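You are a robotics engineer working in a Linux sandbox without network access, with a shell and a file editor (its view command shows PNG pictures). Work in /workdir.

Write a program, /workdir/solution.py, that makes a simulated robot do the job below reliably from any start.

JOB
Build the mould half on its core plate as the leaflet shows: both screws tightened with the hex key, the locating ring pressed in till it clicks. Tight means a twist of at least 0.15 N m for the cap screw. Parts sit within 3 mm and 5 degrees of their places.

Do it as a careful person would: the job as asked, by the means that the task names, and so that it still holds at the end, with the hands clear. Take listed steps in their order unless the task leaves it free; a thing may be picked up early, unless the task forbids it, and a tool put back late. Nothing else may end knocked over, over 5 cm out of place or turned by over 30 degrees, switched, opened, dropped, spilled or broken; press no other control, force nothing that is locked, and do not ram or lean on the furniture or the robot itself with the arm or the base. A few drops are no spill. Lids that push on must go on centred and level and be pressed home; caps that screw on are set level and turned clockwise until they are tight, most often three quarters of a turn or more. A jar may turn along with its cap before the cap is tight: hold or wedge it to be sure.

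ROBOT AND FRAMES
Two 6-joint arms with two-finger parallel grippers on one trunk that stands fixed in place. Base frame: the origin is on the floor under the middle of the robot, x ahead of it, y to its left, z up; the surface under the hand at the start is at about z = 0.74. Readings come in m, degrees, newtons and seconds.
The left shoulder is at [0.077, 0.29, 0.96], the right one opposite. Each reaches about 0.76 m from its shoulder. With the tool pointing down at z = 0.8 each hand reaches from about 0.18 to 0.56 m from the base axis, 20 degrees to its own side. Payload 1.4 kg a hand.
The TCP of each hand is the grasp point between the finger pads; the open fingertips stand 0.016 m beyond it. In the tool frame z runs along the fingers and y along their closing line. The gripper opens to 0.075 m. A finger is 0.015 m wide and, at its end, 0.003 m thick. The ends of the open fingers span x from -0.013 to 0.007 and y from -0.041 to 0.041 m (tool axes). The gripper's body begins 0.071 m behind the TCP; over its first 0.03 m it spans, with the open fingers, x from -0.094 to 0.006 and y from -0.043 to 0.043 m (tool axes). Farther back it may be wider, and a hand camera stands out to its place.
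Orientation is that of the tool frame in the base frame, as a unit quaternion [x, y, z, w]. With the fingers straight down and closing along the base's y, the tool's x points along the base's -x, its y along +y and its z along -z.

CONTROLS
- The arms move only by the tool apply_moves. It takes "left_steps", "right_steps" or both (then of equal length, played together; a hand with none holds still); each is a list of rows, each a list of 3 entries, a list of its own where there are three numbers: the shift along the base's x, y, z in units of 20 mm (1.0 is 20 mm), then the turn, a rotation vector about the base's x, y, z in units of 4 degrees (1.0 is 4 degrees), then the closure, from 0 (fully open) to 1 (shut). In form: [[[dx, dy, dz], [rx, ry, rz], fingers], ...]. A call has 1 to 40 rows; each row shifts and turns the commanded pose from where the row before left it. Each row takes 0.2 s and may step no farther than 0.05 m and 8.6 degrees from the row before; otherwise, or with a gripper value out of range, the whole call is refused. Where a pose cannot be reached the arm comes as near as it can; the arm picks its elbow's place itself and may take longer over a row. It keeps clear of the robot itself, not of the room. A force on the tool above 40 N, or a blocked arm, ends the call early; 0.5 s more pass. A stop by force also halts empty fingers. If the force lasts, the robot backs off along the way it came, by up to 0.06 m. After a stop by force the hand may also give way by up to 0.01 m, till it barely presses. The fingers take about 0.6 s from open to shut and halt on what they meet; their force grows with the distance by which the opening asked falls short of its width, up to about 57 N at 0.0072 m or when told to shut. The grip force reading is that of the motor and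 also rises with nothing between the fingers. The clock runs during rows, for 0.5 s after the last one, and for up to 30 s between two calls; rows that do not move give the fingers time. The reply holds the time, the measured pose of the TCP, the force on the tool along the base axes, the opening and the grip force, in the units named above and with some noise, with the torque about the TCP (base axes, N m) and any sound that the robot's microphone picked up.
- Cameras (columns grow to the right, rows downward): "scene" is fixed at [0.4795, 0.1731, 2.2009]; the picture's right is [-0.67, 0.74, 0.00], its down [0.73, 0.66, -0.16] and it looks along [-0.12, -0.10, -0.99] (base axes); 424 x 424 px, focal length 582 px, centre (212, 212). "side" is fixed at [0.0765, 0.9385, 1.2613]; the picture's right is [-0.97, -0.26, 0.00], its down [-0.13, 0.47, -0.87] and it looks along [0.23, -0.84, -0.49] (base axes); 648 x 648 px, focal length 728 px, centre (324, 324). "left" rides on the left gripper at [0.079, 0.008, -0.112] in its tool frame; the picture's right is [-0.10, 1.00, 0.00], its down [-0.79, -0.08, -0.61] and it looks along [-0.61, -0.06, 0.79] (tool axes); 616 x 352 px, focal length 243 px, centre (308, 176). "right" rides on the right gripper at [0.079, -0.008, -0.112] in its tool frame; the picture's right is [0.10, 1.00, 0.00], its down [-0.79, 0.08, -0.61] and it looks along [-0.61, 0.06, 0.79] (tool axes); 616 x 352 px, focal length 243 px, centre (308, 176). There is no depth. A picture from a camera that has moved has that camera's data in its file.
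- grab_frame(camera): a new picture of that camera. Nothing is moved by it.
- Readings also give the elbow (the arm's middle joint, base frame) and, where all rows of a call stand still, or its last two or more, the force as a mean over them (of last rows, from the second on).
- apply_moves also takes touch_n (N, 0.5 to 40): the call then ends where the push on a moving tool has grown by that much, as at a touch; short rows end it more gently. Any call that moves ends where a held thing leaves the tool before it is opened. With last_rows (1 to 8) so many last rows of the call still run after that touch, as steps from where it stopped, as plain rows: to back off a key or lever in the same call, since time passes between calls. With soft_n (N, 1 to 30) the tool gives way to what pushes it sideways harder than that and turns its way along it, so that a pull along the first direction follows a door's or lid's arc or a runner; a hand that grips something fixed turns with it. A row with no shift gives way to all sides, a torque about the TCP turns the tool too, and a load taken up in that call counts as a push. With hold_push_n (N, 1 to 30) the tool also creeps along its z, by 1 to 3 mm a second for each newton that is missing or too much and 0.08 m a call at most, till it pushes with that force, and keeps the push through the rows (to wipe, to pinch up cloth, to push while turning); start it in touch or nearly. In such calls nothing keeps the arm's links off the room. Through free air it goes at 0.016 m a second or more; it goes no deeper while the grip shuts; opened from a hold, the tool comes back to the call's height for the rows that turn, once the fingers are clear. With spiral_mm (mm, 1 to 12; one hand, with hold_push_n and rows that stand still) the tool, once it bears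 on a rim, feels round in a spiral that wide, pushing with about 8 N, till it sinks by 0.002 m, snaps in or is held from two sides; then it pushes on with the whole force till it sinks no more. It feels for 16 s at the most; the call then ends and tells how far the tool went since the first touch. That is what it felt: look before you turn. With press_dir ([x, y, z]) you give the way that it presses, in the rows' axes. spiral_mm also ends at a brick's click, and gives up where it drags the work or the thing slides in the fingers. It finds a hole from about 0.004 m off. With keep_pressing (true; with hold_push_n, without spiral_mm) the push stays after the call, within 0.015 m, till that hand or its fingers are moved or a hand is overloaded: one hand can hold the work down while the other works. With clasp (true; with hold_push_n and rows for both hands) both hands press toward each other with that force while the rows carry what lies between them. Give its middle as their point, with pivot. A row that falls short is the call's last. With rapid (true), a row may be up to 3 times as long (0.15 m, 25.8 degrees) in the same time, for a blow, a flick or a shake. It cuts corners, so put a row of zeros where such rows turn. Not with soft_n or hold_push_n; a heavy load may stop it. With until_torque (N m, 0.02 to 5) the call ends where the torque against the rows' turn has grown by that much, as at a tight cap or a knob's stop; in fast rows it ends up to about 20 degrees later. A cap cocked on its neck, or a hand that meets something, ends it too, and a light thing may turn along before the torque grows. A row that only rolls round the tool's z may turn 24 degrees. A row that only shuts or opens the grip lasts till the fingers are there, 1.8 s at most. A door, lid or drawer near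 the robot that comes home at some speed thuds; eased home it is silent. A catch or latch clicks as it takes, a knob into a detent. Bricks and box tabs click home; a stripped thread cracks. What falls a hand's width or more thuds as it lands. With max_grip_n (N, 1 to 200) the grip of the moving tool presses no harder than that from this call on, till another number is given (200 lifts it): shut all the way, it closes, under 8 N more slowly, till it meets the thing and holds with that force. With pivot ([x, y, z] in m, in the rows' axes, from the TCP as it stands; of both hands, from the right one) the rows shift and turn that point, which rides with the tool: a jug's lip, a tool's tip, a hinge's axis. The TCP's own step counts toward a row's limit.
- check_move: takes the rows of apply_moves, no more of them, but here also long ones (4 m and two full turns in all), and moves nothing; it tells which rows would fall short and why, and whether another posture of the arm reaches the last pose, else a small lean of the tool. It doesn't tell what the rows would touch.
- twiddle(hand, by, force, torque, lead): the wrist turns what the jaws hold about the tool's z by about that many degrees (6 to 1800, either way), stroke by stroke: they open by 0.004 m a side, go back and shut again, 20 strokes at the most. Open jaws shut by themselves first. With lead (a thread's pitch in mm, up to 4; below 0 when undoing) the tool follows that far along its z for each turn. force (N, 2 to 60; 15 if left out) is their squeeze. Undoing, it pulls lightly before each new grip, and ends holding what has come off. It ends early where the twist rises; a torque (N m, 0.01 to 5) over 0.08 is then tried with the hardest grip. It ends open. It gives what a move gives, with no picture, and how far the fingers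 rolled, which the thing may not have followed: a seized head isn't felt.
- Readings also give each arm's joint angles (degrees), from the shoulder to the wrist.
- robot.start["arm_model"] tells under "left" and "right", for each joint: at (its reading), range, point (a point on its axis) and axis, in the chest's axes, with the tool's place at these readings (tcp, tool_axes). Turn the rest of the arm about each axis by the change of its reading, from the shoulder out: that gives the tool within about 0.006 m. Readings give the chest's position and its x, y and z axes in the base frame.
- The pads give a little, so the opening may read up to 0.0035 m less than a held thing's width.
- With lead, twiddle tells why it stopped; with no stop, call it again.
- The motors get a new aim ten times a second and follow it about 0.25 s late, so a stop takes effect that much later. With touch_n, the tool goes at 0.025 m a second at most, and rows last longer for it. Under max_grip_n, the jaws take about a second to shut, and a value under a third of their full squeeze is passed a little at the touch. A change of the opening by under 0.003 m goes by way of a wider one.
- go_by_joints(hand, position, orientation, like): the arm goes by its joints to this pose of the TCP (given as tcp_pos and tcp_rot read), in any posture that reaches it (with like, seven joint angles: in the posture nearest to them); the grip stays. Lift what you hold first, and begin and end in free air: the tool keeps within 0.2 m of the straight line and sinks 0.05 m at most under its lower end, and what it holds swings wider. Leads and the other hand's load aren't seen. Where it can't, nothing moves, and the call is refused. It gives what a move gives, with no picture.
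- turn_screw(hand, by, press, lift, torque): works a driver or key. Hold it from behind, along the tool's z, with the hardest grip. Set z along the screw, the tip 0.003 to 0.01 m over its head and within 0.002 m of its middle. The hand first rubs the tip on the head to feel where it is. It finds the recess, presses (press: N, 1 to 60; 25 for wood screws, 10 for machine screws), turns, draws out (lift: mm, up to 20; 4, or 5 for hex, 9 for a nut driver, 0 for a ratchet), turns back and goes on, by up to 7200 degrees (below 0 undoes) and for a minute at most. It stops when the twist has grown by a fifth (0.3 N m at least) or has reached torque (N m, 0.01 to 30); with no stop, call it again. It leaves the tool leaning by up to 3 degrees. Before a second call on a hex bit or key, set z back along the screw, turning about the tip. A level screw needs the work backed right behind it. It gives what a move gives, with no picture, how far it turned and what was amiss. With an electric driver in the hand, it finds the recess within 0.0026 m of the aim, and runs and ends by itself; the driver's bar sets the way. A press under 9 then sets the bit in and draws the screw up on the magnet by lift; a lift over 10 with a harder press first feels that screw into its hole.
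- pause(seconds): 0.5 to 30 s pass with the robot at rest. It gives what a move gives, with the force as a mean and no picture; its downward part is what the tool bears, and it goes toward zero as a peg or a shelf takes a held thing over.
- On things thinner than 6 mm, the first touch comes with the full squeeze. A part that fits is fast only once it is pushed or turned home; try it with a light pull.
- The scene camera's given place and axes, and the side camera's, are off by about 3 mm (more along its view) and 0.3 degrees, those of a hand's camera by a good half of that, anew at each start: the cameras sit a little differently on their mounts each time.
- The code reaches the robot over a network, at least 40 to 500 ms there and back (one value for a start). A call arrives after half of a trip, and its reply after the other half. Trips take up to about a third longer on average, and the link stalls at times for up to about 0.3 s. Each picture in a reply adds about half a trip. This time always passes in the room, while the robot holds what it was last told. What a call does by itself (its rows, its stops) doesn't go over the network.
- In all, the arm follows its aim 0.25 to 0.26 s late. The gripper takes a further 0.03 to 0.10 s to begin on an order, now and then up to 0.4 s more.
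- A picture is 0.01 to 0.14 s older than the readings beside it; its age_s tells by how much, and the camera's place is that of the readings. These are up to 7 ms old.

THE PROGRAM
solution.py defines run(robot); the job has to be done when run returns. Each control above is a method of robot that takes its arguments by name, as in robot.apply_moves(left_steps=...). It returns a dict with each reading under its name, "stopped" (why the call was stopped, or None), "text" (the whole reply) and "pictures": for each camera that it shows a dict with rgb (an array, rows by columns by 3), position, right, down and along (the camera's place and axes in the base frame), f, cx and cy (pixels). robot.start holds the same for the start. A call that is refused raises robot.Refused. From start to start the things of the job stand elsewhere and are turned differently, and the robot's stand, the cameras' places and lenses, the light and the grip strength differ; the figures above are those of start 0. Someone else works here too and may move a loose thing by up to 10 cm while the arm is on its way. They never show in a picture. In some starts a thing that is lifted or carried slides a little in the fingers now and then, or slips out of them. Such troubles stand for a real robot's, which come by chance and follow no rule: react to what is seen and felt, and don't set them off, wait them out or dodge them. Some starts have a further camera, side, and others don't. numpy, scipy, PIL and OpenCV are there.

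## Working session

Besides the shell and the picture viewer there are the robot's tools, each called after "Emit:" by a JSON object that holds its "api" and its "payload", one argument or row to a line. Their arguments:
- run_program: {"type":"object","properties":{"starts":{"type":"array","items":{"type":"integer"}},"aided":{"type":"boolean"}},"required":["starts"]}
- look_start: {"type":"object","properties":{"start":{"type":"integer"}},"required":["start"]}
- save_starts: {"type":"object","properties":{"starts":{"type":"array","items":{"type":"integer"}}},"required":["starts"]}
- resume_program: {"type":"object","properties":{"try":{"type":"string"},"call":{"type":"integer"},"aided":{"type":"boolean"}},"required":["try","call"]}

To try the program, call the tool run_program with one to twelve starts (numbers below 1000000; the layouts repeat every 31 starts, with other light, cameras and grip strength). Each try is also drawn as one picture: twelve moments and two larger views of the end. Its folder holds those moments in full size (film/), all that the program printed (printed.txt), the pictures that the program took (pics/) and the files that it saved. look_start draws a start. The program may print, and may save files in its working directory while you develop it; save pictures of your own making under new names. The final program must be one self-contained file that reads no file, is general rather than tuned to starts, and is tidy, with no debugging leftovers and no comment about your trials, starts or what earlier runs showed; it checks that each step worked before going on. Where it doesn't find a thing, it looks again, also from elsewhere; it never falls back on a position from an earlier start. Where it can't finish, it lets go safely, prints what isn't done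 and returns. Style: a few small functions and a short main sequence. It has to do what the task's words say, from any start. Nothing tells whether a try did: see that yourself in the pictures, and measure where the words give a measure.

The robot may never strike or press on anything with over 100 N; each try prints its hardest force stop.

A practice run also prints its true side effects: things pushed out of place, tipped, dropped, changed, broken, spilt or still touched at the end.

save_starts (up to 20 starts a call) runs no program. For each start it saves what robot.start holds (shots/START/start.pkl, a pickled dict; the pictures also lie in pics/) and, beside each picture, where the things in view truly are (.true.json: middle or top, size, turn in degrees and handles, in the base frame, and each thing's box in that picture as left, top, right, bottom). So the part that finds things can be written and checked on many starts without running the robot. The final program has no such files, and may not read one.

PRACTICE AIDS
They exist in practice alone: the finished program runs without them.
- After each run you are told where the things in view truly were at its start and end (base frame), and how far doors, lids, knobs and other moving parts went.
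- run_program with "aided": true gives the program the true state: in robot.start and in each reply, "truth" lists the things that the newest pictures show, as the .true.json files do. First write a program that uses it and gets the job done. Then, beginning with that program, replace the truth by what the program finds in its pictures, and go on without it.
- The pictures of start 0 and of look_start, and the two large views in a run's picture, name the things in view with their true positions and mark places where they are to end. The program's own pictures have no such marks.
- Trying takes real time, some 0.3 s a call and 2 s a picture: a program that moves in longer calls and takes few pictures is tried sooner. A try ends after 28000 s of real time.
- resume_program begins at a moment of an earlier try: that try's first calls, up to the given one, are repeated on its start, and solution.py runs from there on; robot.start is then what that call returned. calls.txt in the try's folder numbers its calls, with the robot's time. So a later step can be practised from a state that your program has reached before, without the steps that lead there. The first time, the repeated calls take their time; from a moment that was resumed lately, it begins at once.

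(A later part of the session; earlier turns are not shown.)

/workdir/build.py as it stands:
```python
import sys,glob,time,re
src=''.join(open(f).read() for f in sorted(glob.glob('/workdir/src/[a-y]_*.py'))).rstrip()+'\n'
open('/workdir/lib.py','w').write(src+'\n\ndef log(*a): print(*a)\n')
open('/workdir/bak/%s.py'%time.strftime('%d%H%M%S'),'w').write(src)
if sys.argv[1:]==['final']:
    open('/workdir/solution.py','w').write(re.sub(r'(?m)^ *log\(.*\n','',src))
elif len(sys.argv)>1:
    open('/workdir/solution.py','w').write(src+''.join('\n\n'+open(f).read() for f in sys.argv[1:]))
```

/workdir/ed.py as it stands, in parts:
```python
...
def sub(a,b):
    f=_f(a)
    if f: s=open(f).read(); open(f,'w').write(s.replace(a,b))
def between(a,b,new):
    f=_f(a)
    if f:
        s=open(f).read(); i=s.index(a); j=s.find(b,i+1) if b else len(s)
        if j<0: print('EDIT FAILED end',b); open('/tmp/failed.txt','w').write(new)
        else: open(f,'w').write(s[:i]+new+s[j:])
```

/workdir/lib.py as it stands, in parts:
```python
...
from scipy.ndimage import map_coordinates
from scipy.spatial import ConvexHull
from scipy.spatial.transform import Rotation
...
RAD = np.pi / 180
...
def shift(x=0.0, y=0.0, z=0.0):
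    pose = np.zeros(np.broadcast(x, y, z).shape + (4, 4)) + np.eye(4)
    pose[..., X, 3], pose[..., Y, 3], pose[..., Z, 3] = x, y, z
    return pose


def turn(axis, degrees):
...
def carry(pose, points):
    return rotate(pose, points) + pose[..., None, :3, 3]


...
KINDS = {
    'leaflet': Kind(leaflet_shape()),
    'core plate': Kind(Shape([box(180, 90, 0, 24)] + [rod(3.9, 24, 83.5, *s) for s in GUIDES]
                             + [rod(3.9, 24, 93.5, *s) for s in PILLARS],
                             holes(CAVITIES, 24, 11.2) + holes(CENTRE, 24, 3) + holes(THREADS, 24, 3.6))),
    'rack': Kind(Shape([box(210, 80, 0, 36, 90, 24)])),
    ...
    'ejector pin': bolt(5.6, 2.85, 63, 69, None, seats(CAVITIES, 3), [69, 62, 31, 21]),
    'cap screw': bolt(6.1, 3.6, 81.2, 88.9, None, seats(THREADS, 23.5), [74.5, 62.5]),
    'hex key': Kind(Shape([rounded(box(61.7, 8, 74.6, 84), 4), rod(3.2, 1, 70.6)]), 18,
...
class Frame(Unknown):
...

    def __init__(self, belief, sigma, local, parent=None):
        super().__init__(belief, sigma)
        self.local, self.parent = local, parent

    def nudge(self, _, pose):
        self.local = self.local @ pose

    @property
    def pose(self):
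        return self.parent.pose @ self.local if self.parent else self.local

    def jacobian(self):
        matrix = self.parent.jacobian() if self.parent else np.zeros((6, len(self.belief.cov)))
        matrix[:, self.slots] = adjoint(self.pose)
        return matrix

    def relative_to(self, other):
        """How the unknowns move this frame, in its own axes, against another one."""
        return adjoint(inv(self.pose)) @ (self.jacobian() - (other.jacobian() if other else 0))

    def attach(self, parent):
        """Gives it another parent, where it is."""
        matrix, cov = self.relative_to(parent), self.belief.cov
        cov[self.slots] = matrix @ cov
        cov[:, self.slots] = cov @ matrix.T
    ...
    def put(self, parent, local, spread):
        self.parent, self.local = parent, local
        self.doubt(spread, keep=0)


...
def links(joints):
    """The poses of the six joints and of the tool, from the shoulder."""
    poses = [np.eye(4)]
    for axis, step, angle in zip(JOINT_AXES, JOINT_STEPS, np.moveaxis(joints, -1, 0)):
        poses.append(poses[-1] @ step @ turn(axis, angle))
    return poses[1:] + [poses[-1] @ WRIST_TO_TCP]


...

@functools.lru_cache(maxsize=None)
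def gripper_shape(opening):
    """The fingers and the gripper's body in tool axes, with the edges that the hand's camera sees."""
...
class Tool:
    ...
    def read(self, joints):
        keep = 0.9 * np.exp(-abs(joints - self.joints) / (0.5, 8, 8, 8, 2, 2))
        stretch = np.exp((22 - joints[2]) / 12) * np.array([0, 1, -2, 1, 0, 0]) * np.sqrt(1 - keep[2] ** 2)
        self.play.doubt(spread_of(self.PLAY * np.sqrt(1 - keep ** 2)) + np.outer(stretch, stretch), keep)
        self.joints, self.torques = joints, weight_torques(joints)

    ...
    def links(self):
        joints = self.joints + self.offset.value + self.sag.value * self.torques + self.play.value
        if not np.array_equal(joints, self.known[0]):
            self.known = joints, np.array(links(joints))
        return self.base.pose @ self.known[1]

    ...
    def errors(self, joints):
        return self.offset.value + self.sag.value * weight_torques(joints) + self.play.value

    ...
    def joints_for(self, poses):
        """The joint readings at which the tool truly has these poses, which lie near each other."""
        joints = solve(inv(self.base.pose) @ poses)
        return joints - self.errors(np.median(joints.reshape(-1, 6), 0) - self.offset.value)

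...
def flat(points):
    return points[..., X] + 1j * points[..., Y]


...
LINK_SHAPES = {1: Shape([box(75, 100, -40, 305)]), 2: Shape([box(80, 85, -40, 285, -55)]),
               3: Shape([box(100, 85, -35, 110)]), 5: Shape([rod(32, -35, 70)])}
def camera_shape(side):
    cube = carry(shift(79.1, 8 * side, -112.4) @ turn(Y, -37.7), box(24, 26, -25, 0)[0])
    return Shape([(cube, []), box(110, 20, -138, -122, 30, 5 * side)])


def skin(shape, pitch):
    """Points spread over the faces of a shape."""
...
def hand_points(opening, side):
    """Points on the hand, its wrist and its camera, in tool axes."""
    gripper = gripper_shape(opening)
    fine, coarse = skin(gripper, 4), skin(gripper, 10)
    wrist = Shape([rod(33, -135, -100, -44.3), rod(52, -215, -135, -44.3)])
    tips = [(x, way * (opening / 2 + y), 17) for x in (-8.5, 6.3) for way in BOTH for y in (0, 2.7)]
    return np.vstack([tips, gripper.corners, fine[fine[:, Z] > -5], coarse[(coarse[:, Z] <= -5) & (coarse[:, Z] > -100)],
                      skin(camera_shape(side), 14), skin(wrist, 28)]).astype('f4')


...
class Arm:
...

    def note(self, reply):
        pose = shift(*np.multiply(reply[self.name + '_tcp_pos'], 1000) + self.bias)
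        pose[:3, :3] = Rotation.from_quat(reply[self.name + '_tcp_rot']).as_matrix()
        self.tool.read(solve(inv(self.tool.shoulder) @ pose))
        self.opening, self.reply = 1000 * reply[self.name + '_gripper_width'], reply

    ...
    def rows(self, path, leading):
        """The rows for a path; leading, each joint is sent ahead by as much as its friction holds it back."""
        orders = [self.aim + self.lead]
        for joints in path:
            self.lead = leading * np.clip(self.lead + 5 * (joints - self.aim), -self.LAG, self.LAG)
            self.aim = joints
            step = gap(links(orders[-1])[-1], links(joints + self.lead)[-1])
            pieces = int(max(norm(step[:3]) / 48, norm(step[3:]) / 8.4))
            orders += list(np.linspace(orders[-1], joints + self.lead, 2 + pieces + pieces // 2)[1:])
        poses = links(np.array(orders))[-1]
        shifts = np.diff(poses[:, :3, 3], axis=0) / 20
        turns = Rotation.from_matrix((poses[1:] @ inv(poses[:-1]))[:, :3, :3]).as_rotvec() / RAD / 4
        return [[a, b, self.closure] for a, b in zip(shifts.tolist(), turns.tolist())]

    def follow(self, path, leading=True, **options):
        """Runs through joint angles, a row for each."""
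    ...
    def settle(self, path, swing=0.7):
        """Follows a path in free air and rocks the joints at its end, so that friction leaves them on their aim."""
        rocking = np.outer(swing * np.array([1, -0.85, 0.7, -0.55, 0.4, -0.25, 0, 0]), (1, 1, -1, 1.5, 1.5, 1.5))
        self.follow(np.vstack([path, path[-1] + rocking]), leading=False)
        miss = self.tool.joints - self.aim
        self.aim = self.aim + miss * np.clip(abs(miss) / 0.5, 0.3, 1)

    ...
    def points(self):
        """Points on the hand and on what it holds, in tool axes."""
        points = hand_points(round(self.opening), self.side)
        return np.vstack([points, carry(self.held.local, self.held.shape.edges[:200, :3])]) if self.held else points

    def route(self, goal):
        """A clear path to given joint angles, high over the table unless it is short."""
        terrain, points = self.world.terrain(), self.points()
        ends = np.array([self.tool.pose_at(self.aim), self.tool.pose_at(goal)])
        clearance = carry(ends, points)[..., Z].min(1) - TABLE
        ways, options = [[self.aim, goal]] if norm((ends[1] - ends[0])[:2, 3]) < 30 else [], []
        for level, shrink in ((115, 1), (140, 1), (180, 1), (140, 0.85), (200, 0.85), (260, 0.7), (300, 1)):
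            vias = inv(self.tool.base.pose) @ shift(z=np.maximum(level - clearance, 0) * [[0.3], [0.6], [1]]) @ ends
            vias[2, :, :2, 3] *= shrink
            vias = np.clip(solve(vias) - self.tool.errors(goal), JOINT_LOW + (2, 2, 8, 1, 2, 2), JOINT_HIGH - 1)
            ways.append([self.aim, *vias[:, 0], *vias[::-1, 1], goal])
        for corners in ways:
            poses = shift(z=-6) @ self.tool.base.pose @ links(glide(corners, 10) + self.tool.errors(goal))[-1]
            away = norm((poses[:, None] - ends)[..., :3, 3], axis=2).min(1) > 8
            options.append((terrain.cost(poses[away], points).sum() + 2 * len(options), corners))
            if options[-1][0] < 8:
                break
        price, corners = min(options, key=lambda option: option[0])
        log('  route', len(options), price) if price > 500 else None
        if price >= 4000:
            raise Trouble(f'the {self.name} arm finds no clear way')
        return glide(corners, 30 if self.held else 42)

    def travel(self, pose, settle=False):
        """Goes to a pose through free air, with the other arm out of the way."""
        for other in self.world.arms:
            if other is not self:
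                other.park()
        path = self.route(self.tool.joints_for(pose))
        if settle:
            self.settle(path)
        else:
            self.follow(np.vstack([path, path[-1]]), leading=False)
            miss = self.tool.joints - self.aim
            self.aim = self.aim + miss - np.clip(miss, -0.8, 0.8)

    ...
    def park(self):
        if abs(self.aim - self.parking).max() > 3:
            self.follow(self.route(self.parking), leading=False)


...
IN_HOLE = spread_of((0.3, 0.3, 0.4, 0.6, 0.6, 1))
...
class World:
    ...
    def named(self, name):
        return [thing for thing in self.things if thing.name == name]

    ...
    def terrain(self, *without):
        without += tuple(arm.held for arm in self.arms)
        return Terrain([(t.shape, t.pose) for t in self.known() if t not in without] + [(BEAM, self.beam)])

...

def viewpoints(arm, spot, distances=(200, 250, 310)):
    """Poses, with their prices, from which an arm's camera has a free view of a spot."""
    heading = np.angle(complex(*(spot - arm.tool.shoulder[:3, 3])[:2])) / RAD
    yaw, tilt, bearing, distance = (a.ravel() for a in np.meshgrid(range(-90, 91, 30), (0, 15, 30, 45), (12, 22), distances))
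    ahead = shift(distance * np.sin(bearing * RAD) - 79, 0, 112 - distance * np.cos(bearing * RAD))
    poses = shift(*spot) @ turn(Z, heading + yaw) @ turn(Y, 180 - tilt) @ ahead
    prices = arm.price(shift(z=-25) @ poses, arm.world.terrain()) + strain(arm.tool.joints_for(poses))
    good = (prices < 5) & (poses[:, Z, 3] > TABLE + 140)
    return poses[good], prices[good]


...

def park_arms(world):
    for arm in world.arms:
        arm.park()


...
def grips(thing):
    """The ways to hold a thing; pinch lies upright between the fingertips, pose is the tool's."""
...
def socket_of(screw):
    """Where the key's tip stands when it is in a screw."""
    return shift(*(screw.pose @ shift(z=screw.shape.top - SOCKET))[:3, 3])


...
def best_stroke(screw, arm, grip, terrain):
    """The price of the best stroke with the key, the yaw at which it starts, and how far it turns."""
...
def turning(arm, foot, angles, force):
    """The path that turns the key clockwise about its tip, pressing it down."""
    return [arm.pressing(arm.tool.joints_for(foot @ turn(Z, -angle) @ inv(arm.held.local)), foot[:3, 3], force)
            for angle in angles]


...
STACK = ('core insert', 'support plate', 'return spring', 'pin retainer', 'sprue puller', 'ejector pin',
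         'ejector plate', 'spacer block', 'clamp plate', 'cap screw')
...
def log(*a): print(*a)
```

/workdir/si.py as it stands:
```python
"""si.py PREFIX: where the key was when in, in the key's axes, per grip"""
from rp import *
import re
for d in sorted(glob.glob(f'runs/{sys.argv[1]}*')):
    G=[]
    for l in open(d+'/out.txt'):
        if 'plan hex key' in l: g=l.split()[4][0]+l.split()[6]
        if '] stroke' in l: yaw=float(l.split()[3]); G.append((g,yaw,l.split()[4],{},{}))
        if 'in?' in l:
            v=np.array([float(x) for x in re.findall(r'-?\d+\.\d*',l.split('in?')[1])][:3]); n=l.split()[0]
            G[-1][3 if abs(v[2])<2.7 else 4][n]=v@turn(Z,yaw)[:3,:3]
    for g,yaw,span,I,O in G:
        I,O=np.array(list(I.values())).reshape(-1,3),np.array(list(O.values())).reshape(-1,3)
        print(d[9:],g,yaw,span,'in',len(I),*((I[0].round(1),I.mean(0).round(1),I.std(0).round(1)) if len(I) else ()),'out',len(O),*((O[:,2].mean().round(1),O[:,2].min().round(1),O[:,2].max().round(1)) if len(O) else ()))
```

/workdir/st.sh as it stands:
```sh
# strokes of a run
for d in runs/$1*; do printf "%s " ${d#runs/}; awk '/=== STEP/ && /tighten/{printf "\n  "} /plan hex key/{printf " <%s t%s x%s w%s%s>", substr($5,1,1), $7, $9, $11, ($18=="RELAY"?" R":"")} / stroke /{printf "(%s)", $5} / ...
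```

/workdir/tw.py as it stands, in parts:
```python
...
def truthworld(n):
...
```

```bash
cd /workdir && cat ed.py tw.py rp.py; sh st.sh 014 | cut -c1-200; python si.py 014 | cut -c1-160
```

```text
import glob
def _f(a):
    fs=[f for f in glob.glob('/workdir/src/*.py')+['/workdir/dev.py','/workdir/x_main.py'] if a in open(f).read()]
    if len(fs)==1 and open(fs[0]).read().count(a)==1: return fs[0]
    print('EDIT FAILED',fs,a[:90])
def sub(a,b):
    f=_f(a)
    if f: s=open(f).read(); open(f,'w').write(s.replace(a,b))
def between(a,b,new):
    f=_f(a)
    if f:
        s=open(f).read(); i=s.index(a); j=s.find(b,i+1) if b else len(s)
        if j<0: print('EDIT FAILED end',b); open('/tmp/failed.txt','w').write(new)
        else: open(f,'w').write(s[:i]+new+s[j:])
from rp import *
def truthworld(n):
    s=pickle.load(open(f'/workdir/shots/{n}/start.pkl','rb')); T=json.load(open(f'/workdir/shots/{n}/pics/000_scene.true.json'))['things']
    w=World(Fake(s))
    for t in T:
        c=[x for x in w.named(t['name']) if x.lost]
        if c: c[0].put(None,truthT(t),np.eye(6)*.25); c[0].lost=False
    pins=[complex(*t['centre'][:2])*1e3 for t in T if t['name']=='ejector pin']; pu=[complex(*t['centre'][:2])*1e3 for t in T if t['name']=='sprue puller'][0]
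    p=max(pins,key=lambda p:abs(p-pu)); w.rack.put(None,shift(p.real,p.imag,TABLE)@turn(Z,np.angle(pu-p)/RAD),np.eye(6)*.25); w.rack.lost=False
    w.look(); w.spots=[flat(t.pose[:3,3]) for t in w.known() if t is not w.leaflet]
    return w
import os; os.environ['OPENBLAS_NUM_THREADS']='1'
import lib; from lib import *; import pickle,json,time,sys,glob
from mont import mont
np.set_printoptions(precision=2,suppress=True,linewidth=190,legacy='1.25'); cv2.setNumThreads(1)
def load(run):
    f=open(glob.glob(f'/workdir/runs/{run}/rec.pkl')[0],'rb')
    while True:
        try: yield pickle.load(f)
        except Exception: return
def draw(pic,items,k=2,g=.7,n=3000):
    im=cv2.resize((255*(pic.rgb[...,::-1]/255.)**g).astype('u1'),None,fx=k,fy=k,interpolation=cv2.INTER_CUBIC)
    for o,sh,M in items:
        E,_=pic.outline(sh,M,o,n)
        for u in (pic.trace(M,E)[0]+.5+.5j)*k: im[int(u.imag),int(u.real)]=(0,255,0)
    return im
def drawall(w,pic,cam,k=2): return draw(pic,[(t,t.shape,inv(cam.pose)@t.pose) for t in w.known()],k)
def truthT(t): return shift(t['centre'][0]*1e3,t['centre'][1]*1e3,t['foot_top_z'][0]*1e3)@turn(Z,t['yaw'])
class Fake:
    def __init__(s,start): s.start=s.cur=start
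    def grab_frame(s,camera): return s.cur
def replay(run):
    L=load(run); r=Fake(next(L)[2]); w=World(r); arms={a.name:a for a in w.arms}
    for n,kw,o in L:
        if n=='grab_frame': r.cur=o; yield w,arms.get(kw['camera'])
        else:
            for a in w.arms:
                if a.name+'_steps' in kw: a.note(o); a.aim=a.tool.joints
def crop(p,sh,M,size=330,over=True,g=.6,pad=1.25):
    u=p.pixels(carry(M,sh.corners)); c=complex(u.real.max()+u.real.min(),u.imag.max()+u.imag.min())/2; k=size/(pad*max(np.ptp(u.real),np.ptp(u.imag)))
    im=cv2.warpAffine((255*(p.rgb[...,::-1]/255.)**g).astype('u1'),np.array([[k,0,size/2-k*c.real],[0,k,size/2-k*c.imag]]),(size,size),flags=cv2.INTER_CUBIC)
    if over:
        for v in (p.trace(M,p.outline(sh,M,None,3000)[0])[0]-c)*k+size/2*(1+1j): cv2.circle(im,(round(v.real),round(v.imag)),0,(0,255,0),-1)
    return im
def pics(run,want=None):
    return {i:next(iter(o['pictures'].values())) for i,(n,kw,o) in enumerate(load(run)) if n=='grab_frame' and (want is None or i in want)}
def views(run):
    f=open(glob.glob(f'/workdir/runs/{run}/views.pkl')[0],'rb')
    while True:
        try: yield pickle.load(f)
        except Exception: return
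def blocked(d,v):
    p=Picture(d)
    if v[2]: p.block('g',gripper_shape(round(v[2][0])),v[2][1],1.2)
    for j,t in enumerate(v[4]): p.block(j,KINDS[t[0]].shape,t[1],-.6)
    return p
014_start10 
   <r t58 x0 w16>(126)sDDDssDsssssDsDDT
  (66)xxxsDDssDDDDsDDDDDDDsDDDDDDDDDDDDDT
014_start12 !!
   <r t38 x0 w70 R> <r t58 x0 w16>(66)DDDsDDDDDssDDDDsDDsDDDDDDsxDDDDsDsDDDT
  (126)xxxxssDsDsDDDDDDssxxsxsx! <r t58 x0 w16>(126)xxxxx! <r t58 x-10 w16>(126)xxxxx! <r t52 x0 w16>(126)xs
014_start16 !!!!
   <r t30 x0 w16>(126)xDDDDDDxxxsDDDDDDDDT
  (186)DDDDDDxDDDDDDxDxDDxDDDD! <r t30 x0 w16>(186)xxDxxxxDDxxDxDDDDDxDDxD! <r t30 x0 w16>
014_start18 !
   <r t30 x0 w70 R> <r t45 x0 w16>(66)DDDDDDDDDDDDDDDDDDDDDDDDDsDDDDDT
   <r t58 x0 w16>(66)DsDssDxxxxx! <r t58 x0 w16>(66)sDDDsDsDDDxxDDsDsxDDDDDsDDDDDDsDDsD! <r t58 x0 w16>(66)
014_start20 
   <r t45 x0 w16>(66)sDDxDDDDDDDDDDDDDDDDDsDDDsDDDsDDDDT
  (126)ssDDsssDDsDssDxDDDT!!!!!!
014_start23 
   <r t52 x0 w16>(66)sDDDDsDsDDDDDDDsDssDDDDDDDDDDDDsT
   <r t58 x0 w16>(66)sDDDDDDDDDsDDDDDDsDDDxDDsDDDDDDDDT
014_start25 
   <r t30 x0 w16>(186)sxDDsssDsDDT
  (186)sDsssssDxDDDT!!!!!!
014_start26 !!!
   <r t58 x0 w16>(66)xxxxx! <r t58 x0 w16>(66)sDDDDDDDDDDsDDDDsDDDDDDDsDDDxxDDDDT
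  (126)xsssxDDDssxDsxssxss! <r t52 x0 w16>(126)DssT
014_start28 !!
   <r t20 x0 w16 R> <l t58 x0 w16>(126)ssDssDxssssDsssxxxxssDT
  (126)sxxxsssxsssDsssxsssxsDsT
014_start29 
   <r t30 x0 w70 R> <r t52 x0 w16>(66)xxxxx! <r t52 x0 w16>(66)xxxxx! <r t58 x0 w16>(66)DDxxxsDDDDDDDDDDDDDDssDsDDDDDDsxsDT
  (126)xxxxx! <r t58 x0 w16>(126)xsDDDDsDDsDDssDsT
014_start4 
   <r t10 x0 w16 R> <r t58 x0 w16>(126)DDDDDxDDssssDDsDxDT
  (126)DDxxsssssssxsssssssssT
014_start6 
   <r t10 x0 w16 R> <l t64 x0 w16>(126)xsDDDsDDDDDxxxxx! <l t64 x0 w16>(126)xxxxx! <l t64 x0 w16>(126)xxxxx! <l t64 x0 w16>(126)xxxxx! <l t64 x0 w16>(126)xxxxx! <l t64 x0 w16>(126)xxxxx!
start10 r58 84.0 126 in 16 [-0.4  1.5 -0.2] [-1.1  0.3 -0.3] [0.7 0.6 0.8] out 10 4.0 3.0 4.5
start10 r58 69.0 66 in 31 [-0.3  0.9 -0.1] [ 0.3  0.1 -0.4] [0.9 0.7 0.5] out 13 1.9 -8.8 5.8
start12 r58 75.0 66 in 37 [1.9 1.4 2.6] [ 2.1  0.6 -0.2] [1.7 0.8 2.2] out 11 2.5 -2.8 3.4
start12 r58 96.0 126 in 19 [-3.5  0.4  1.1] [-2.6  1.6  1. ] [2.8 2.1 1.8] out 29 4.4 -7.9 6.8
start12 r58 96.0 126 in 0 out 14 6.5 6.0 6.8
start12 r58 96.0 126 in 1 [ 5.4 -4.3 -0.4] [ 5.4 -4.3 -0.4] [0. 0. 0.] out 13 4.4 -3.1 6.1
start12 r52 96.0 126 in 1 [-2.7 -0.  -0.2] [-2.7 -0.  -0.2] [0. 0. 0.] out 3 4.6 3.4 5.7
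start16 r30 54.0 126 in 15 [0.1 0.7 1.5] [-1.3  0.1  1.7] [0.8 0.4 0.2] out 13 5.8 3.5 6.7
start16 r30 99.0 186 in 19 [-1.5  4.5 -1.5] [-1.8  3.9 -2. ] [1.  0.6 0.6] out 12 -5.8 -11.0 -2.7
start16 r30 99.0 186 in 16 [-2.2  4.  -1.6] [-2.2  4.3 -1.8] [0.8 0.8 0.4] out 28 -5.5 -10.4 -2.7
start18 r45 66.0 66 in 31 [-1.   0.4  1.6] [-2.   0.2 -0.2] [0.7 0.6 0.4] out 1 3.6 3.6 3.6
start18 r58 78.0 66 in 6 [-0.4 -1.5  2.6] [0.3 0.4 0.1] [0.6 1.  1.3] out 19 4.4 2.9 6.0
start18 r58 78.0 66 in 32 [ 0.5  2.4 -1.1] [0.2 0.5 0.3] [0.6 0.8 1.5] out 19 3.3 2.7 4.2
start18 r58 78.0 66 in 0 out 0
start20 r45 66.0 66 in 33 [ 0.5  1.6 -0.4] [ 0.5  0.2 -0.2] [0.6 0.8 0.6] out 9 4.0 3.3 4.9
start20 r45 84.0 126 in 17 [0.6 0.7 0.6] [-0.5  0.5 -0.5] [0.7 0.3 0.5] out 11 3.8 3.1 4.8
start23 r52 60.0 66 in 32 [ 0.3  1.3 -0.4] [-0.8 -0.1 -0.1] [0.7 0.7 0.4] out 7 4.2 3.0 4.6
start23 r58 75.0 66 in 32 [-0.1  1.  -0.8] [ 1.   0.2 -0.7] [0.8 0.7 1.1] out 7 3.4 2.8 3.7
start25 r30 135.0 186 in 10 [1.1 0.7 0.8] [1.6 0.5 0. ] [0.7 0.3 0.5] out 8 4.6 3.5 5.6
start25 r30 120.0 186 in 11 [ 0.6 -0.1  1.1] [0.9 0.5 0.6] [0.7 0.3 0.9] out 9 4.2 3.2 5.0
start26 r58 66.0 66 in 1 [ 8.  -0.9  0.5] [ 8.  -0.9  0.5] [0. 0. 0.] out 13 0.6 -9.3 5.6
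start26 r58 66.0 66 in 32 [ 0.9  1.6 -0.2] [-1.1  0.1 -0.3] [0.9 0.7 0.5] out 10 4.2 2.8 5.2
start26 r58 108.0 126 in 14 [1.2 0.3 0.3] [-0.6 -0.2 -0.8] [1.2 0.4 0.4] out 25 4.2 3.4 5.4
start26 r52 105.0 126 in 3 [ 0.5 -0.7 -1. ] [ 1.7 -0.  -1.3] [1.  0.5 0.2] out 2 3.2 3.1 3.2
start28 l58 51.0 126 in 17 [1.6 0.5 1.1] [ 0.5 -0.1  1.3] [0.9 0.3 0.6] out 30 5.6 4.0 6.7
start28 l58 30.0 126 in 17 [ 2.7 -1.8  1. ] [ 0.5 -0.2 -0.4] [0.8 0.7 0.4] out 34 3.8 2.9 4.7
start29 r52 60.0 66 in 1 [ 6.9 -5.8  1.8] [ 6.9 -5.8  1.8] [0. 0. 0.] out 13 1.3 -8.4 7.4
start29 r52 60.0 66 in 0 out 14 1.2 -7.8 6.5
start29 r58 60.0 66 in 32 [-1.8  0.4  0.5] [1.8 0.  1.8] [1.5 1.5 0.5] out 17 3.9 -8.0 6.7
start29 r58 78.0 126 in 0 out 14 3.6 3.0 6.4
start29 r58 78.0 126 in 15 [-0.1  0.2  0.6] [-0.9 -0.1  0.1] [0.7 0.5 0.4] out 11 4.4 3.3 5.6
start4 r58 108.0 126 in 16 [0.7 1.2 2. ] [-0.6  0.1 -0.5] [0.8 0.4 0.7] out 11 3.8 3.4 4.1
start4 r58 114.0 126 in 18 [0.6 1.7 1.6] [ 1.  -1.5  0.4] [1.4 0.9 0.9] out 25 4.0 3.0 5.1
start6 l64 48.0 126 in 10 [-3.  -0.1 -0.6] [-3.9  0.1 -0.2] [0.8 0.3 0.7] out 19 4.7 2.8 5.9
start6 l64 48.0 126 in 0 out 14 4.4 3.2 5.6
start6 l64 48.0 126 in 0 out 14 4.6 3.7 5.9
start6 l64 48.0 126 in 0 out 14 3.1 -4.9 5.2
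start6 l64 48.0 126 in 0 out 14 4.5 3.4 5.4
start6 l64 48.0 126 in 0 out 14 4.2 3.5 5.0
```

```bash
cd /workdir && cat > /tmp/e1.py <<'EOF'
import sys; sys.path.insert(0,'/workdir')
from ed import *
# arms
sub('''    def note(self, reply):
        pose = shift(*np''','''    @property
    def other(self):
        return next(arm for arm in self.world.arms if arm is not self)

    @property
    def parked(self):
        return abs(self.aim - self.parking).max() < 3

    def note(self, reply):
        pose = shift(*np''')
sub('''        for other in self.world.arms:
            if other is not self:
                other.park()
''','''        self.other.park()
''')
sub('''        if abs(self.aim - self.parking).max() > 3:
''','''        if not self.parked:
''')
sub('''        for joints in path:
            self.lead = leading * np.clip(''','''        for joints, ahead in zip(path, np.resize(leading, len(path))):
            self.lead = ahead * np.clip(''')
sub('''    def route(self, goal):''','''    def swept(self, path):
        """Points on the whole arm as it goes through joint angles."""
        poses = self.tool.base.pose @ np.array(links(path + self.tool.errors(path[-1])))
        parts = [carry(poses[-1], self.points()[::3])] + [carry(poses[i], points) for i, points in LINK_POINTS.items()]
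        return np.concatenate(parts, 1).reshape(-1, 3)

    def route(self, goal):''')
sub('''@functools.lru_cache(maxsize=None)
def hand_points(''','''LINK_POINTS = {number: skin(shape, 40) for number, shape in LINK_SHAPES.items()}


@functools.lru_cache(maxsize=None)
def hand_points(''')
sub('''    return np.vstack([tips, gripper.corners, fine[fine[:, Z] > -5], coarse[(coarse[:, Z] <= -5) & (coarse[:, Z] > -100)],
                      skin(camera_shape(side), 14), skin(wrist, 28)]).astype('f4')''','''    ends, underside = fine[:, Z] > -5, fine[:, X] > 5.9
    return np.vstack([tips, gripper.corners, fine[ends | underside], coarse[(coarse[:, Z] <= -5) & (coarse[:, Z] > -100)],
                      skin(camera_shape(side), 10), skin(wrist, 28)]).astype('f4')''')
sub('from scipy.spatial import ConvexHull','from scipy.spatial import ConvexHull, KDTree')
# viewpoints
sub('def viewpoints(arm, spot, distances=(200, 250, 310)):','def viewpoints(arm, spot, distances=(200, 250, 310), tilts=(0, 15, 30, 45), yaws=range(-90, 91, 30)):')
sub('np.meshgrid(range(-90, 91, 30), (0, 15, 30, 45), (12, 22), distances))','np.meshgrid(yaws, tilts, (12, 22), distances))')
sub('''def park_arms(world):''','''def post_watcher(arm, spot, path):
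    """Sends the other arm to where it sees a spot across this arm's line of sight, well clear of this arm's path."""
    watcher, taken = arm.other, KDTree(arm.swept(path))
    poses, prices = viewpoints(watcher, spot, range(220, 500, 45), range(10, 75, 12), range(-75, 76, 15))
    rays, own = (poses @ watcher.mount)[:, :3, 3] - spot, flat(arm.camera.pose[:3, 3] - spot)
    worth = 1000 * abs((flat(rays) / own).imag) * abs(own) / norm(rays, axis=1) ** 2 - prices / 10
    for best in np.argsort(-worth)[:150]:
        joints = watcher.tool.joints_for(poses[best])
        if taken.query(watcher.swept(joints[None]), distance_upper_bound=60)[0].min() > 60:
            route = watcher.route(joints)
            if taken.query(watcher.swept(route), distance_upper_bound=50)[0].min() > 50:
                log('watcher', '%.1f' % worth[best], 'dist %.0f across %.0f down %.0f' % (norm(rays[best]), np.angle(flat(rays[best]) / own) / RAD, np.arcsin(rays[best, Z] / norm(rays[best])) / RAD), joints.round())
                watcher.closure = 0.0
                return watcher.settle(route)


def park_arms(world):''')
EOF
python /tmp/e1.py && python build.py && cat > wt.py <<'EOF'
from tw import *
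L=[]; lib.log=lambda *a:L.append(a)
print(len(hand_points(75,1)),len(hand_points(20,1)),{k:len(v) for k,v in LINK_POINTS.items()})
for n in map(int,sys.argv[1:]):
    w=truthworld(n)
    for name in STACK:
        for t,s in zip(w.named(name),KINDS[name].seats): t.put(w.core,s,IN_HOLE); t.lost=False
    key=w.named('hex key')[0]; T=w.terrain()
    for sc in w.named('cap screw'):
        for a in w.arms: a.held=None; a.aim=a.parking; a.tool.read(a.aim); a.opening=75; a.settle=lambda p:None
        (pr,start,span),arm,g=min(((best_stroke(sc,a,g,T),a,g) for a in w.arms for g in grips(key)),key=lambda o:o[0][0])
        keep=key.parent,key.local
        key.parent,key.local=arm.tool,inv(g.pose); arm.held,arm.hold,arm.opening=key,g,g.width
        foot=socket_of(sc)@turn(Z,start); path=np.array(turning(arm,foot@shift(z=10),np.linspace(0,span,12),0)); arm.aim=path[0]; arm.tool.read(path[0])
        L.clear(); t=time.time(); post_watcher(arm,foot[:3,3]+(0,0,20),path)
        print(n,foot[:2,3].round(),arm.name[0],'t%.0f'%np.degrees(np.arctan2(-g.pose[2,0],-g.pose[2,2])),span,*(L[0][1:] if L else ['NONE']),'%.1fs'%(time.time()-t))
        key.parent,key.local=keep
EOF
(python wt.py $(seq 0 15) > /tmp/w1 2>&1 & python wt.py $(seq 16 30) > /tmp/w2 2>&1; wait); cat /tmp/w1 /tmp/w2 | sed 's/\. / /g; s/  */ /g'
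```

```text
1406 1224 {1: 82, 2: 74, 3: 42, 5: 34}
0 [460 150.] l t30 126 3.1 dist 266 across 57 down -2 [ 23 38 95 4 -63 -43.] 0.1s
0 [473 3.] l t45 126 3.5 dist 266 across 74 down -2 [ 4 47 75 65 -70 -97.] 0.1s
1 [443 60.] l t30 126 3.6 dist 266 across 79 down 10 [ 16 43 68 64 -58 -85.] 0.1s
1 [492 -79.] r t38 126 1.9 dist 490 across -106 down 10 [-94 2 116 50 -57 -77.] 0.3s
2 [418 -69.] r t30 126 1.6 dist 266 across 153 down -2 [-14 47 74 65 70 96.] 0.4s
2 [ 444 -215.] r t30 186 1.6 dist 445 across -133 down 10 [-90 11 110 26 -51 -52.] 0.1s
3 [564 -64.] r t58 126 NONE 0.2s
3 [416 -56.] r t30 126 1.5 dist 266 across 154 down -2 [-12 46 77 66 70 98.] 0.5s
4 [389 -60.] r t30 186 3.2 dist 266 across 118 down -2 [-14 43 81 67 70 102.] 0.1s
4 [439 79.] l t30 126 3.6 dist 266 across 77 down -2 [ 14 50 68 64 -70 -92.] 0.0s
5 [418 58.] l t30 126 3.6 dist 266 across 80 down 10 [ 17 39 74 64 -58 -87.] 0.1s
5 [395 -88.] r t30 186 3.2 dist 266 across 120 down -2 [-17 47 75 65 70 97.] 0.1s
6 [618 152.] l t64 126 1.7 dist 355 across 40 down -2 [ 10 56 62 25 -65 -50.] 0.1s
6 [474 184.] l t30 126 2.9 dist 266 across 52 down -2 [ 26 44 85 5 -61 -40.] 0.0s
7 [516 -69.] r t45 126 1.8 dist 445 across -118 down 22 [-61 -15 118 37 -25 -28.] 0.3s
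7 [369 -91.] r t30 186 3.2 dist 266 across 117 down -2 [-18 45 78 66 70 99.] 0.1s
8 [375 -50.] r t30 186 3.2 dist 266 across 115 down -2 [-13 42 85 69 70 106.] 0.1s
8 [523 -42.] r t58 126 NONE 0.2s
9 [425 27.] l t30 126 3.6 dist 266 across 80 down 10 [ 12 37 79 64 -58 -89.] 0.1s
9 [ 445 -119.] r t30 126 1.8 dist 490 across -109 down 10 [-101 2 116 52 -57 -79.] 0.3s
10 [ 581 -105.] r t58 126 1.8 dist 445 across -111 down 10 [-61 -7 133 2 -31 -23.] 0.2s
10 [540 37.] l t58 126 3.2 dist 266 across 67 down -2 [ 7 60 49 64 -70 -83.] 0.0s
11 [479 -79.] r t38 126 1.9 dist 490 across -106 down 10 [-97 2 116 53 -57 -80.] 0.2s
11 [475 69.] l t38 126 3.5 dist 266 across 74 down -2 [ 12 53 62 63 -70 -89.] 0.0s
12 [500 -1.] r t58 126 NONE 0.2s
12 [518 146.] l t38 126 2.8 dist 266 across 49 down -2 [ 21 44 84 6 -61 -40.] 0.0s
13 [466 -26.] r t38 126 NONE 0.3s
13 [318 -26.] r t30 186 3.2 dist 266 across 117 down -2 [-11 13 128 28 70 78.] 0.1s
14 [ 518 -134.] r t38 126 1.9 dist 490 across -102 down 10 [-88 8 111 39 -54 -64.] 0.2s
14 [ 370 -132.] r t30 186 3.1 dist 266 across 120 down -2 [-23 50 69 64 70 93.] 0.1s
15 [ 469 -167.] r t30 126 1.9 dist 490 across -104 down 10 [-95 6 112 41 -55 -66.] 0.3s
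15 [457 -19.] r t38 126 NONE 0.3s
1406 1224 {1: 82, 2: 74, 3: 42, 5: 34}
16 [ 352 -261.] r t30 186 1.5 dist 355 across 146 down -2 [-28 41 88 24 68 61.] 0.2s
16 [ 456 -366.] r t30 186 2.0 dist 355 across -133 down -2 [-72 35 108 -31 -26 -11.] 0.1s
17 [447 115.] l t30 126 3.5 dist 266 across 76 down -2 [ 18 56 58 63 -70 -86.] 0.1s
17 [451 -33.] r t38 126 NONE 0.3s
18 [550 6.] l t64 126 2.1 dist 355 across 48 down -2 [ -7 34 98 31 -69 -72.] 0.1s
18 [527 152.] l t38 126 2.8 dist 266 across 49 down -2 [ 21 46 81 6 -61 -40.] 0.0s
19 [377 -5.] r t30 126 NONE 0.3s
19 [518 -51.] r t52 126 1.7 dist 445 across -120 down 20 [-65 -25 128 27 -35 -27.] 0.3s
20 [ 528 -106.] r t45 126 1.9 dist 490 across -99 down 8 [-93 6 116 37 -68 -68.] 0.2s
20 [559 39.] l t58 126 2.0 dist 355 across 48 down -2 [ -2 37 94 27 -69 -67.] 0.1s
21 [565 -43.] r t58 126 NONE 0.2s
21 [421 -79.] r t30 126 1.5 dist 445 across -129 down 22 [-75 -27 125 45 -29 -34.] 0.5s
22 [ 404 -207.] r t30 186 1.5 dist 355 across 146 down 10 [-24 35 79 45 56 66.] 0.2s
22 [396 -60.] r t30 186 3.2 dist 266 across 119 down -2 [-13 44 80 67 70 101.] 0.1s
23 [594 -10.] r t58 66 2.9 dist 266 across -128 down -2 [-10 29 115 -25 46 22.] 0.1s
23 [538 127.] l t45 126 2.9 dist 266 across 50 down -2 [ 18 45 84 6 -61 -40.] 0.0s
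24 [511 27.] l t58 126 3.4 dist 266 across 68 down -2 [ 7 54 62 63 -70 -88.] 0.1s
24 [ 513 -121.] r t38 126 1.9 dist 490 across -101 down 10 [-90 6 112 41 -55 -66.] 0.2s
25 [ 348 -168.] r t30 186 3.2 dist 266 across 119 down -2 [-29 53 64 63 71 90.] 0.1s
25 [368 -22.] r t30 186 3.0 dist 266 across 114 down -2 [ -9 39 90 72 69 111.] 0.1s
26 [584 22.] l t52 66 3.6 dist 266 across 75 down -2 [ 7 40 91 5 -62 -42.] 0.1s
26 [436 14.] l t38 126 3.5 dist 266 across 78 down -2 [ 6 44 80 67 -70 -101.] 0.1s
27 [ 444 -185.] r t30 186 1.5 dist 355 across 148 down 10 [-20 36 77 45 56 65.] 0.2s
27 [446 -37.] r t30 126 NONE 0.4s
28 [488 131.] l t30 126 3.0 dist 266 across 53 down -2 [ 20 39 94 4 -62 -43.] 0.0s
28 [440 -9.] r t38 126 NONE 0.3s
29 [602 -5.] r t58 66 3.0 dist 266 across -127 down -2 [-10 30 114 -25 46 22.] 0.1s
29 [ 582 -151.] r t58 126 2.0 dist 445 across -108 down 10 [-62 -1 128 0 -29 -21.] 0.2s
30 [ 473 -173.] r t30 126 2.1 dist 445 across -104 down 8 [-92 7 120 15 -64 -50.] 0.3s
30 [455 -26.] r t38 126 NONE 0.3s
```

```bash
cd /workdir && cat > /tmp/e2.py <<'EOF'
import sys; sys.path.insert(0,'/workdir')
from ed import *
sub('tilts=(0, 15, 30, 45), yaws=range(-90, 91, 30)):','bearings=(12, 22)):')
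sub('np.meshgrid(yaws, tilts, (12, 22), distances))','np.meshgrid(range(-90, 91, 30), (0, 15, 30, 45), bearings, distances))')
between('def post_watcher(','def park_arms(','''def post_watcher(arm, spot):
    """Sends the other arm to where it sees a spot across this arm's line of sight, well clear of this arm."""
    watcher, taken = arm.other, KDTree(arm.swept(arm.aim[None]))
    poses, prices = viewpoints(watcher, spot, range(240, 440, 35), (20, 30))
    rays, own = (poses @ watcher.mount)[:, :3, 3] - spot, flat(arm.camera.pose[:3, 3] - spot)
    worth = 1000 * abs((flat(rays) / own).imag) * abs(own) / norm(rays, axis=1) ** 2 - prices / 10
    for best in np.argsort(-worth):
        joints = watcher.tool.joints_for(poses[best])
        if taken.query(watcher.swept(joints[None]), distance_upper_bound=70)[0].min() > 70:
            route = watcher.route(joints)
            if taken.query(watcher.swept(route), distance_upper_bound=50)[0].min() > 50:
                log('watcher', '%.1f' % worth[best], 'dist %.0f across %.0f down %.0f' % (norm(rays[best]), np.angle(flat(rays[best]) / own) / RAD, np.arcsin(rays[best, Z] / norm(rays[best])) / RAD), joints.round())
                watcher.closure = 0.0
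                return watcher.follow([*route, joints, joints], leading=False)


''')
EOF
python /tmp/e2.py && python build.py && sed -i 's/a.settle=lambda p:None/a.follow=lambda p,**k:None/; s/(0,0,20),path)/(0,0,20))/' wt.py && (python wt.py $(seq 0 15) > /tmp/w1 2>&1 & python wt.py $(seq 16 30) > /tmp/w2 2>&1; wait); cat /tmp/w1 /tmp/w2 | sed 's/\. / /g; s/  */ /g; s/dist //; s/across //; s/down //' | sort -t'r' -k1,1 | awk '{print}' | grep -E " r t| NONE" | sort -n
```

```text
1 [492 -79.] r t38 126 2.7 345 -106 15 [-65 13 107 29 -34 -44.] 0.1s
2 [ 444 -215.] r t30 186 1.9 380 -133 15 [-77 21 94 34 -34 -44.] 0.0s
2 [418 -69.] r t30 126 2.2 380 -117 15 [-79 -2 120 37 -39 -55.] 0.1s
3 [416 -56.] r t30 126 2.2 380 -116 15 [-80 -3 121 39 -39 -57.] 0.1s
3 [564 -64.] r t58 126 3.1 310 -97 15 [-53 27 91 28 -31 -38.] 0.0s
4 [389 -60.] r t30 186 2.7 310 118 15 [-17 35 75 71 45 91.] 0.0s
5 [395 -88.] r t30 186 2.6 310 120 15 [-20 40 67 72 45 89.] 0.0s
6 [618 152.] l t64 126 NONE 0.0s
7 [369 -91.] r t30 186 2.7 310 117 15 [-21 38 71 71 45 90.] 0.0s
7 [516 -69.] r t45 126 2.7 345 -104 15 [-62 15 104 29 -34 -43.] 0.0s
8 [375 -50.] r t30 186 2.8 310 115 15 [-16 33 80 70 45 93.] 0.0s
8 [523 -42.] r t58 126 3.0 310 -104 15 [-56 17 104 25 -32 -40.] 0.0s
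9 [ 445 -119.] r t30 126 2.5 346 -109 25 [-68 12 95 40 -33 -41.] 0.1s
10 [ 581 -105.] r t58 126 3.1 310 -97 15 [-54 34 79 31 -30 -36.] 0.0s
11 [479 -79.] r t38 126 2.7 345 -107 15 [-66 11 109 29 -34 -45.] 0.1s
12 [500 -1.] r t58 126 3.0 310 -105 15 [-56 10 113 25 -33 -42.] 0.0s
13 [318 -26.] r t30 186 2.9 310 102 15 [-15 24 93 70 45 100.] 0.0s
13 [466 -26.] r t38 126 2.5 346 -110 25 [-63 3 106 41 -34 -45.] 0.1s
14 [ 370 -132.] r t30 186 2.5 310 121 15 [-26 45 59 74 45 87.] 0.0s
14 [ 518 -134.] r t38 126 2.7 345 -102 15 [-64 23 93 30 -32 -41.] 0.0s
15 [ 469 -167.] r t30 126 2.7 345 -105 15 [-69 21 96 30 -33 -41.] 0.0s
15 [457 -19.] r t38 126 2.4 346 -113 25 [-64 1 108 42 -35 -46.] 0.1s
16 [ 352 -261.] r t30 186 1.5 415 -139 15 [-91 15 99 37 -36 -49.] 0.1s
16 [ 456 -366.] r t30 186 1.5 310 -148 15 [-59 49 56 29 0 -0.] 0.0s
17 [451 -33.] r t38 126 2.4 346 -111 25 [-65 1 107 41 -35 -45.] 0.1s
18 [550 6.] l t64 126 NONE 0.1s
19 [377 -5.] r t30 126 1.9 380 -124 25 [-82 -14 115 58 -41 -61.] 0.1s
19 [518 -51.] r t52 126 3.0 310 -105 15 [-57 18 103 25 -32 -40.] 0.0s
20 [ 528 -106.] r t45 126 2.8 345 -99 15 [-62 21 96 30 -33 -41.] 0.0s
21 [421 -79.] r t30 126 2.3 380 -114 15 [-79 -0 118 37 -38 -54.] 0.1s
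21 [565 -43.] r t58 126 3.1 310 -99 15 [-52 24 95 27 -31 -38.] 0.0s
22 [ 404 -207.] r t30 186 1.8 345 -139 15 [-77 20 98 30 -33 -42.] 0.0s
22 [396 -60.] r t30 186 2.7 310 119 15 [-16 36 74 71 45 91.] 0.0s
23 [594 -10.] r t58 66 3.1 310 -98 15 [-30 13 112 10 0 -0.] 0.0s
24 [ 513 -121.] r t38 126 2.7 345 -102 15 [-64 21 97 30 -33 -41.] 0.0s
25 [ 348 -168.] r t30 186 2.4 310 120 15 [-31 50 51 77 45 86.] 0.0s
25 [368 -22.] r t30 186 2.8 310 114 15 [-12 28 86 70 45 96.] 0.0s
27 [ 444 -185.] r t30 186 1.9 345 -138 15 [-72 21 97 30 -33 -41.] 0.0s
27 [446 -37.] r t30 126 2.3 380 -112 15 [-75 -2 120 38 -39 -55.] 0.1s
28 [440 -9.] r t38 126 2.4 346 -113 25 [-66 -3 111 43 -36 -47.] 0.1s
29 [ 582 -151.] r t58 126 3.1 310 -94 15 [-56 42 67 35 -29 -35.] 0.0s
29 [602 -5.] r t58 66 3.1 310 -97 15 [-29 14 111 10 0 -0.] 0.0s
30 [ 473 -173.] r t30 126 2.7 345 -105 15 [-69 23 94 30 -32 -41.] 0.0s
30 [455 -26.] r t38 126 2.4 346 -113 25 [-64 1 107 41 -35 -45.] 0.1s
```

```bash
cd /workdir && cat /tmp/w1 /tmp/w2 | sed 's/\. / /g; s/  */ /g; s/dist //; s/across //; s/down //' | grep -E " l t" | sort -n | cut -d' ' -f1-17
```

```text
0 [460 150.] l t30 126 1.7 380 41 15 [ 22 14 104 33 -36 -46.]
0 [473 3.] l t45 126 2.4 345 74 15 [ 3 42 62 80 -45 -95.]
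1 [443 60.] l t30 126 2.9 310 78 15 [ 15 43 62 73 -45 -88.]
4 [439 79.] l t30 126 2.9 310 77 15 [ 17 46 57 75 -45 -87.]
5 [418 58.] l t30 126 3.0 310 80 15 [ 15 39 69 72 -45 -90.]
6 [474 184.] l t30 126 1.5 380 36 15 [ 26 20 96 33 -35 -44.]
6 [618 152.] l t64 126 NONE 0.0s
9 [425 27.] l t30 126 3.0 310 80 15 [ 11 36 74 71 -45 -91.]
10 [540 37.] l t58 126 1.4 415 36 15 [ 3 8 109 38 -39 -53.]
11 [475 69.] l t38 126 1.7 380 43 15 [ 12 6 113 34 -38 -50.]
12 [518 146.] l t38 126 1.4 380 34 15 [ 21 21 95 33 -35 -44.]
17 [447 115.] l t30 126 2.0 345 46 15 [ 23 12 109 29 -35 -44.]
18 [527 152.] l t38 126 1.4 380 34 15 [ 21 23 93 34 -35 -43.]
18 [550 6.] l t64 126 NONE 0.1s
20 [559 39.] l t58 126 1.2 415 32 15 [ 4 11 105 38 -38 -51.]
23 [538 127.] l t45 126 1.4 380 34 15 [ 18 21 95 33 -35 -44.]
24 [511 27.] l t58 126 1.4 415 37 15 [ 1 3 114 40 -40 -57.]
26 [436 14.] l t38 126 2.5 345 78 15 [ 5 38 69 78 -45 -97.]
26 [584 22.] l t52 66 2.2 380 60 15 [ 6 16 101 33 -36 -45.]
28 [488 131.] l t30 126 1.6 380 38 15 [ 20 15 103 33 -36 -46.]
```

```bash
cd /workdir && cat > /tmp/e3.py <<'EOF'
import sys; sys.path.insert(0,'/workdir')
from ed import *
sub('bearings=(12, 22)):','tilts=(0, 15, 30, 45), bearings=(12, 22)):')
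sub('(0, 15, 30, 45), bearings, distances))','tilts, bearings, distances))')
sub('range(240, 440, 35), (20, 30))','range(240, 440, 25), (30, 45, 55, 65), (18, 28))')
sub('** 2 - prices / 10\n','** 2 - prices / 10 - (rays[:, Z] < 40) / 2\n')
EOF
python /tmp/e3.py && python build.py && (python wt.py $(seq 0 15) > /tmp/w1 2>&1 & python wt.py $(seq 16 30) > /tmp/w2 2>&1; wait); cat /tmp/w1 /tmp/w2 | sed 's/\. / /g; s/  */ /g; s/dist //; s/across //; s/down //' | grep -E " l t[3-9][2-9]| r t[56]|NONE" | sort -n | cut -d' ' -f1-17
```

```text
0 [473 3.] l t45 126 2.5 340 74 7 [ -1 46 65 79 -55 -102.]
3 [564 -64.] r t58 126 3.3 291 -98 17 [-53 24 94 18 -37 -32.] 0.0s
6 [618 152.] l t64 126 1.1 390 25 7 [ 13 28 99 3 -49 -32.]
8 [523 -42.] r t58 126 3.2 291 -104 17 [-56 15 106 16 -38 -34.] 0.0s
10 [ 581 -105.] r t58 126 3.2 266 -97 7 [-53 37 86 11 -35 -30.]
10 [540 37.] l t58 126 1.5 365 36 7 [ 2 8 125 3 -54 -40.]
11 [475 69.] l t38 126 2.6 291 74 7 [ 14 51 57 70 -55 -87.]
12 [500 -1.] r t58 126 2.9 316 -105 17 [-56 9 112 28 -33 -42.] 0.1s
12 [518 146.] l t38 126 1.6 341 34 7 [ 19 20 112 -3 -49 -31.]
18 [527 152.] l t38 126 1.6 341 34 7 [ 19 21 110 -3 -48 -31.]
18 [550 6.] l t64 126 1.3 390 33 7 [ -6 5 126 10 -57 -47.]
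19 [518 -51.] r t52 126 2.9 316 -105 17 [-57 17 102 28 -32 -40.] 0.1s
20 [559 39.] l t58 126 1.3 390 32 7 [ 2 12 118 16 -46 -47.]
21 [565 -43.] r t58 126 3.2 291 -99 17 [-52 22 97 17 -37 -33.] 0.0s
23 [538 127.] l t45 126 1.5 365 34 7 [ 16 21 108 12 -43 -40.]
23 [594 -10.] r t58 66 3.2 291 -98 17 [-30 17 105 12 0 -0.] 0.0s
24 [511 27.] l t58 126 1.5 365 37 7 [ -0 4 129 6 -56 -44.]
26 [436 14.] l t38 126 2.8 291 78 7 [ 8 39 79 66 -55 -94.]
26 [584 22.] l t52 66 2.5 340 60 7 [ 7 19 111 10 -42 -38.]
29 [ 582 -151.] r t58 126 3.2 266 -94 7 [-56 39 86 -1 -40 -24.]
29 [602 -5.] r t58 66 3.3 291 -97 17 [-29 18 104 12 0 -0.] 0.0s
```

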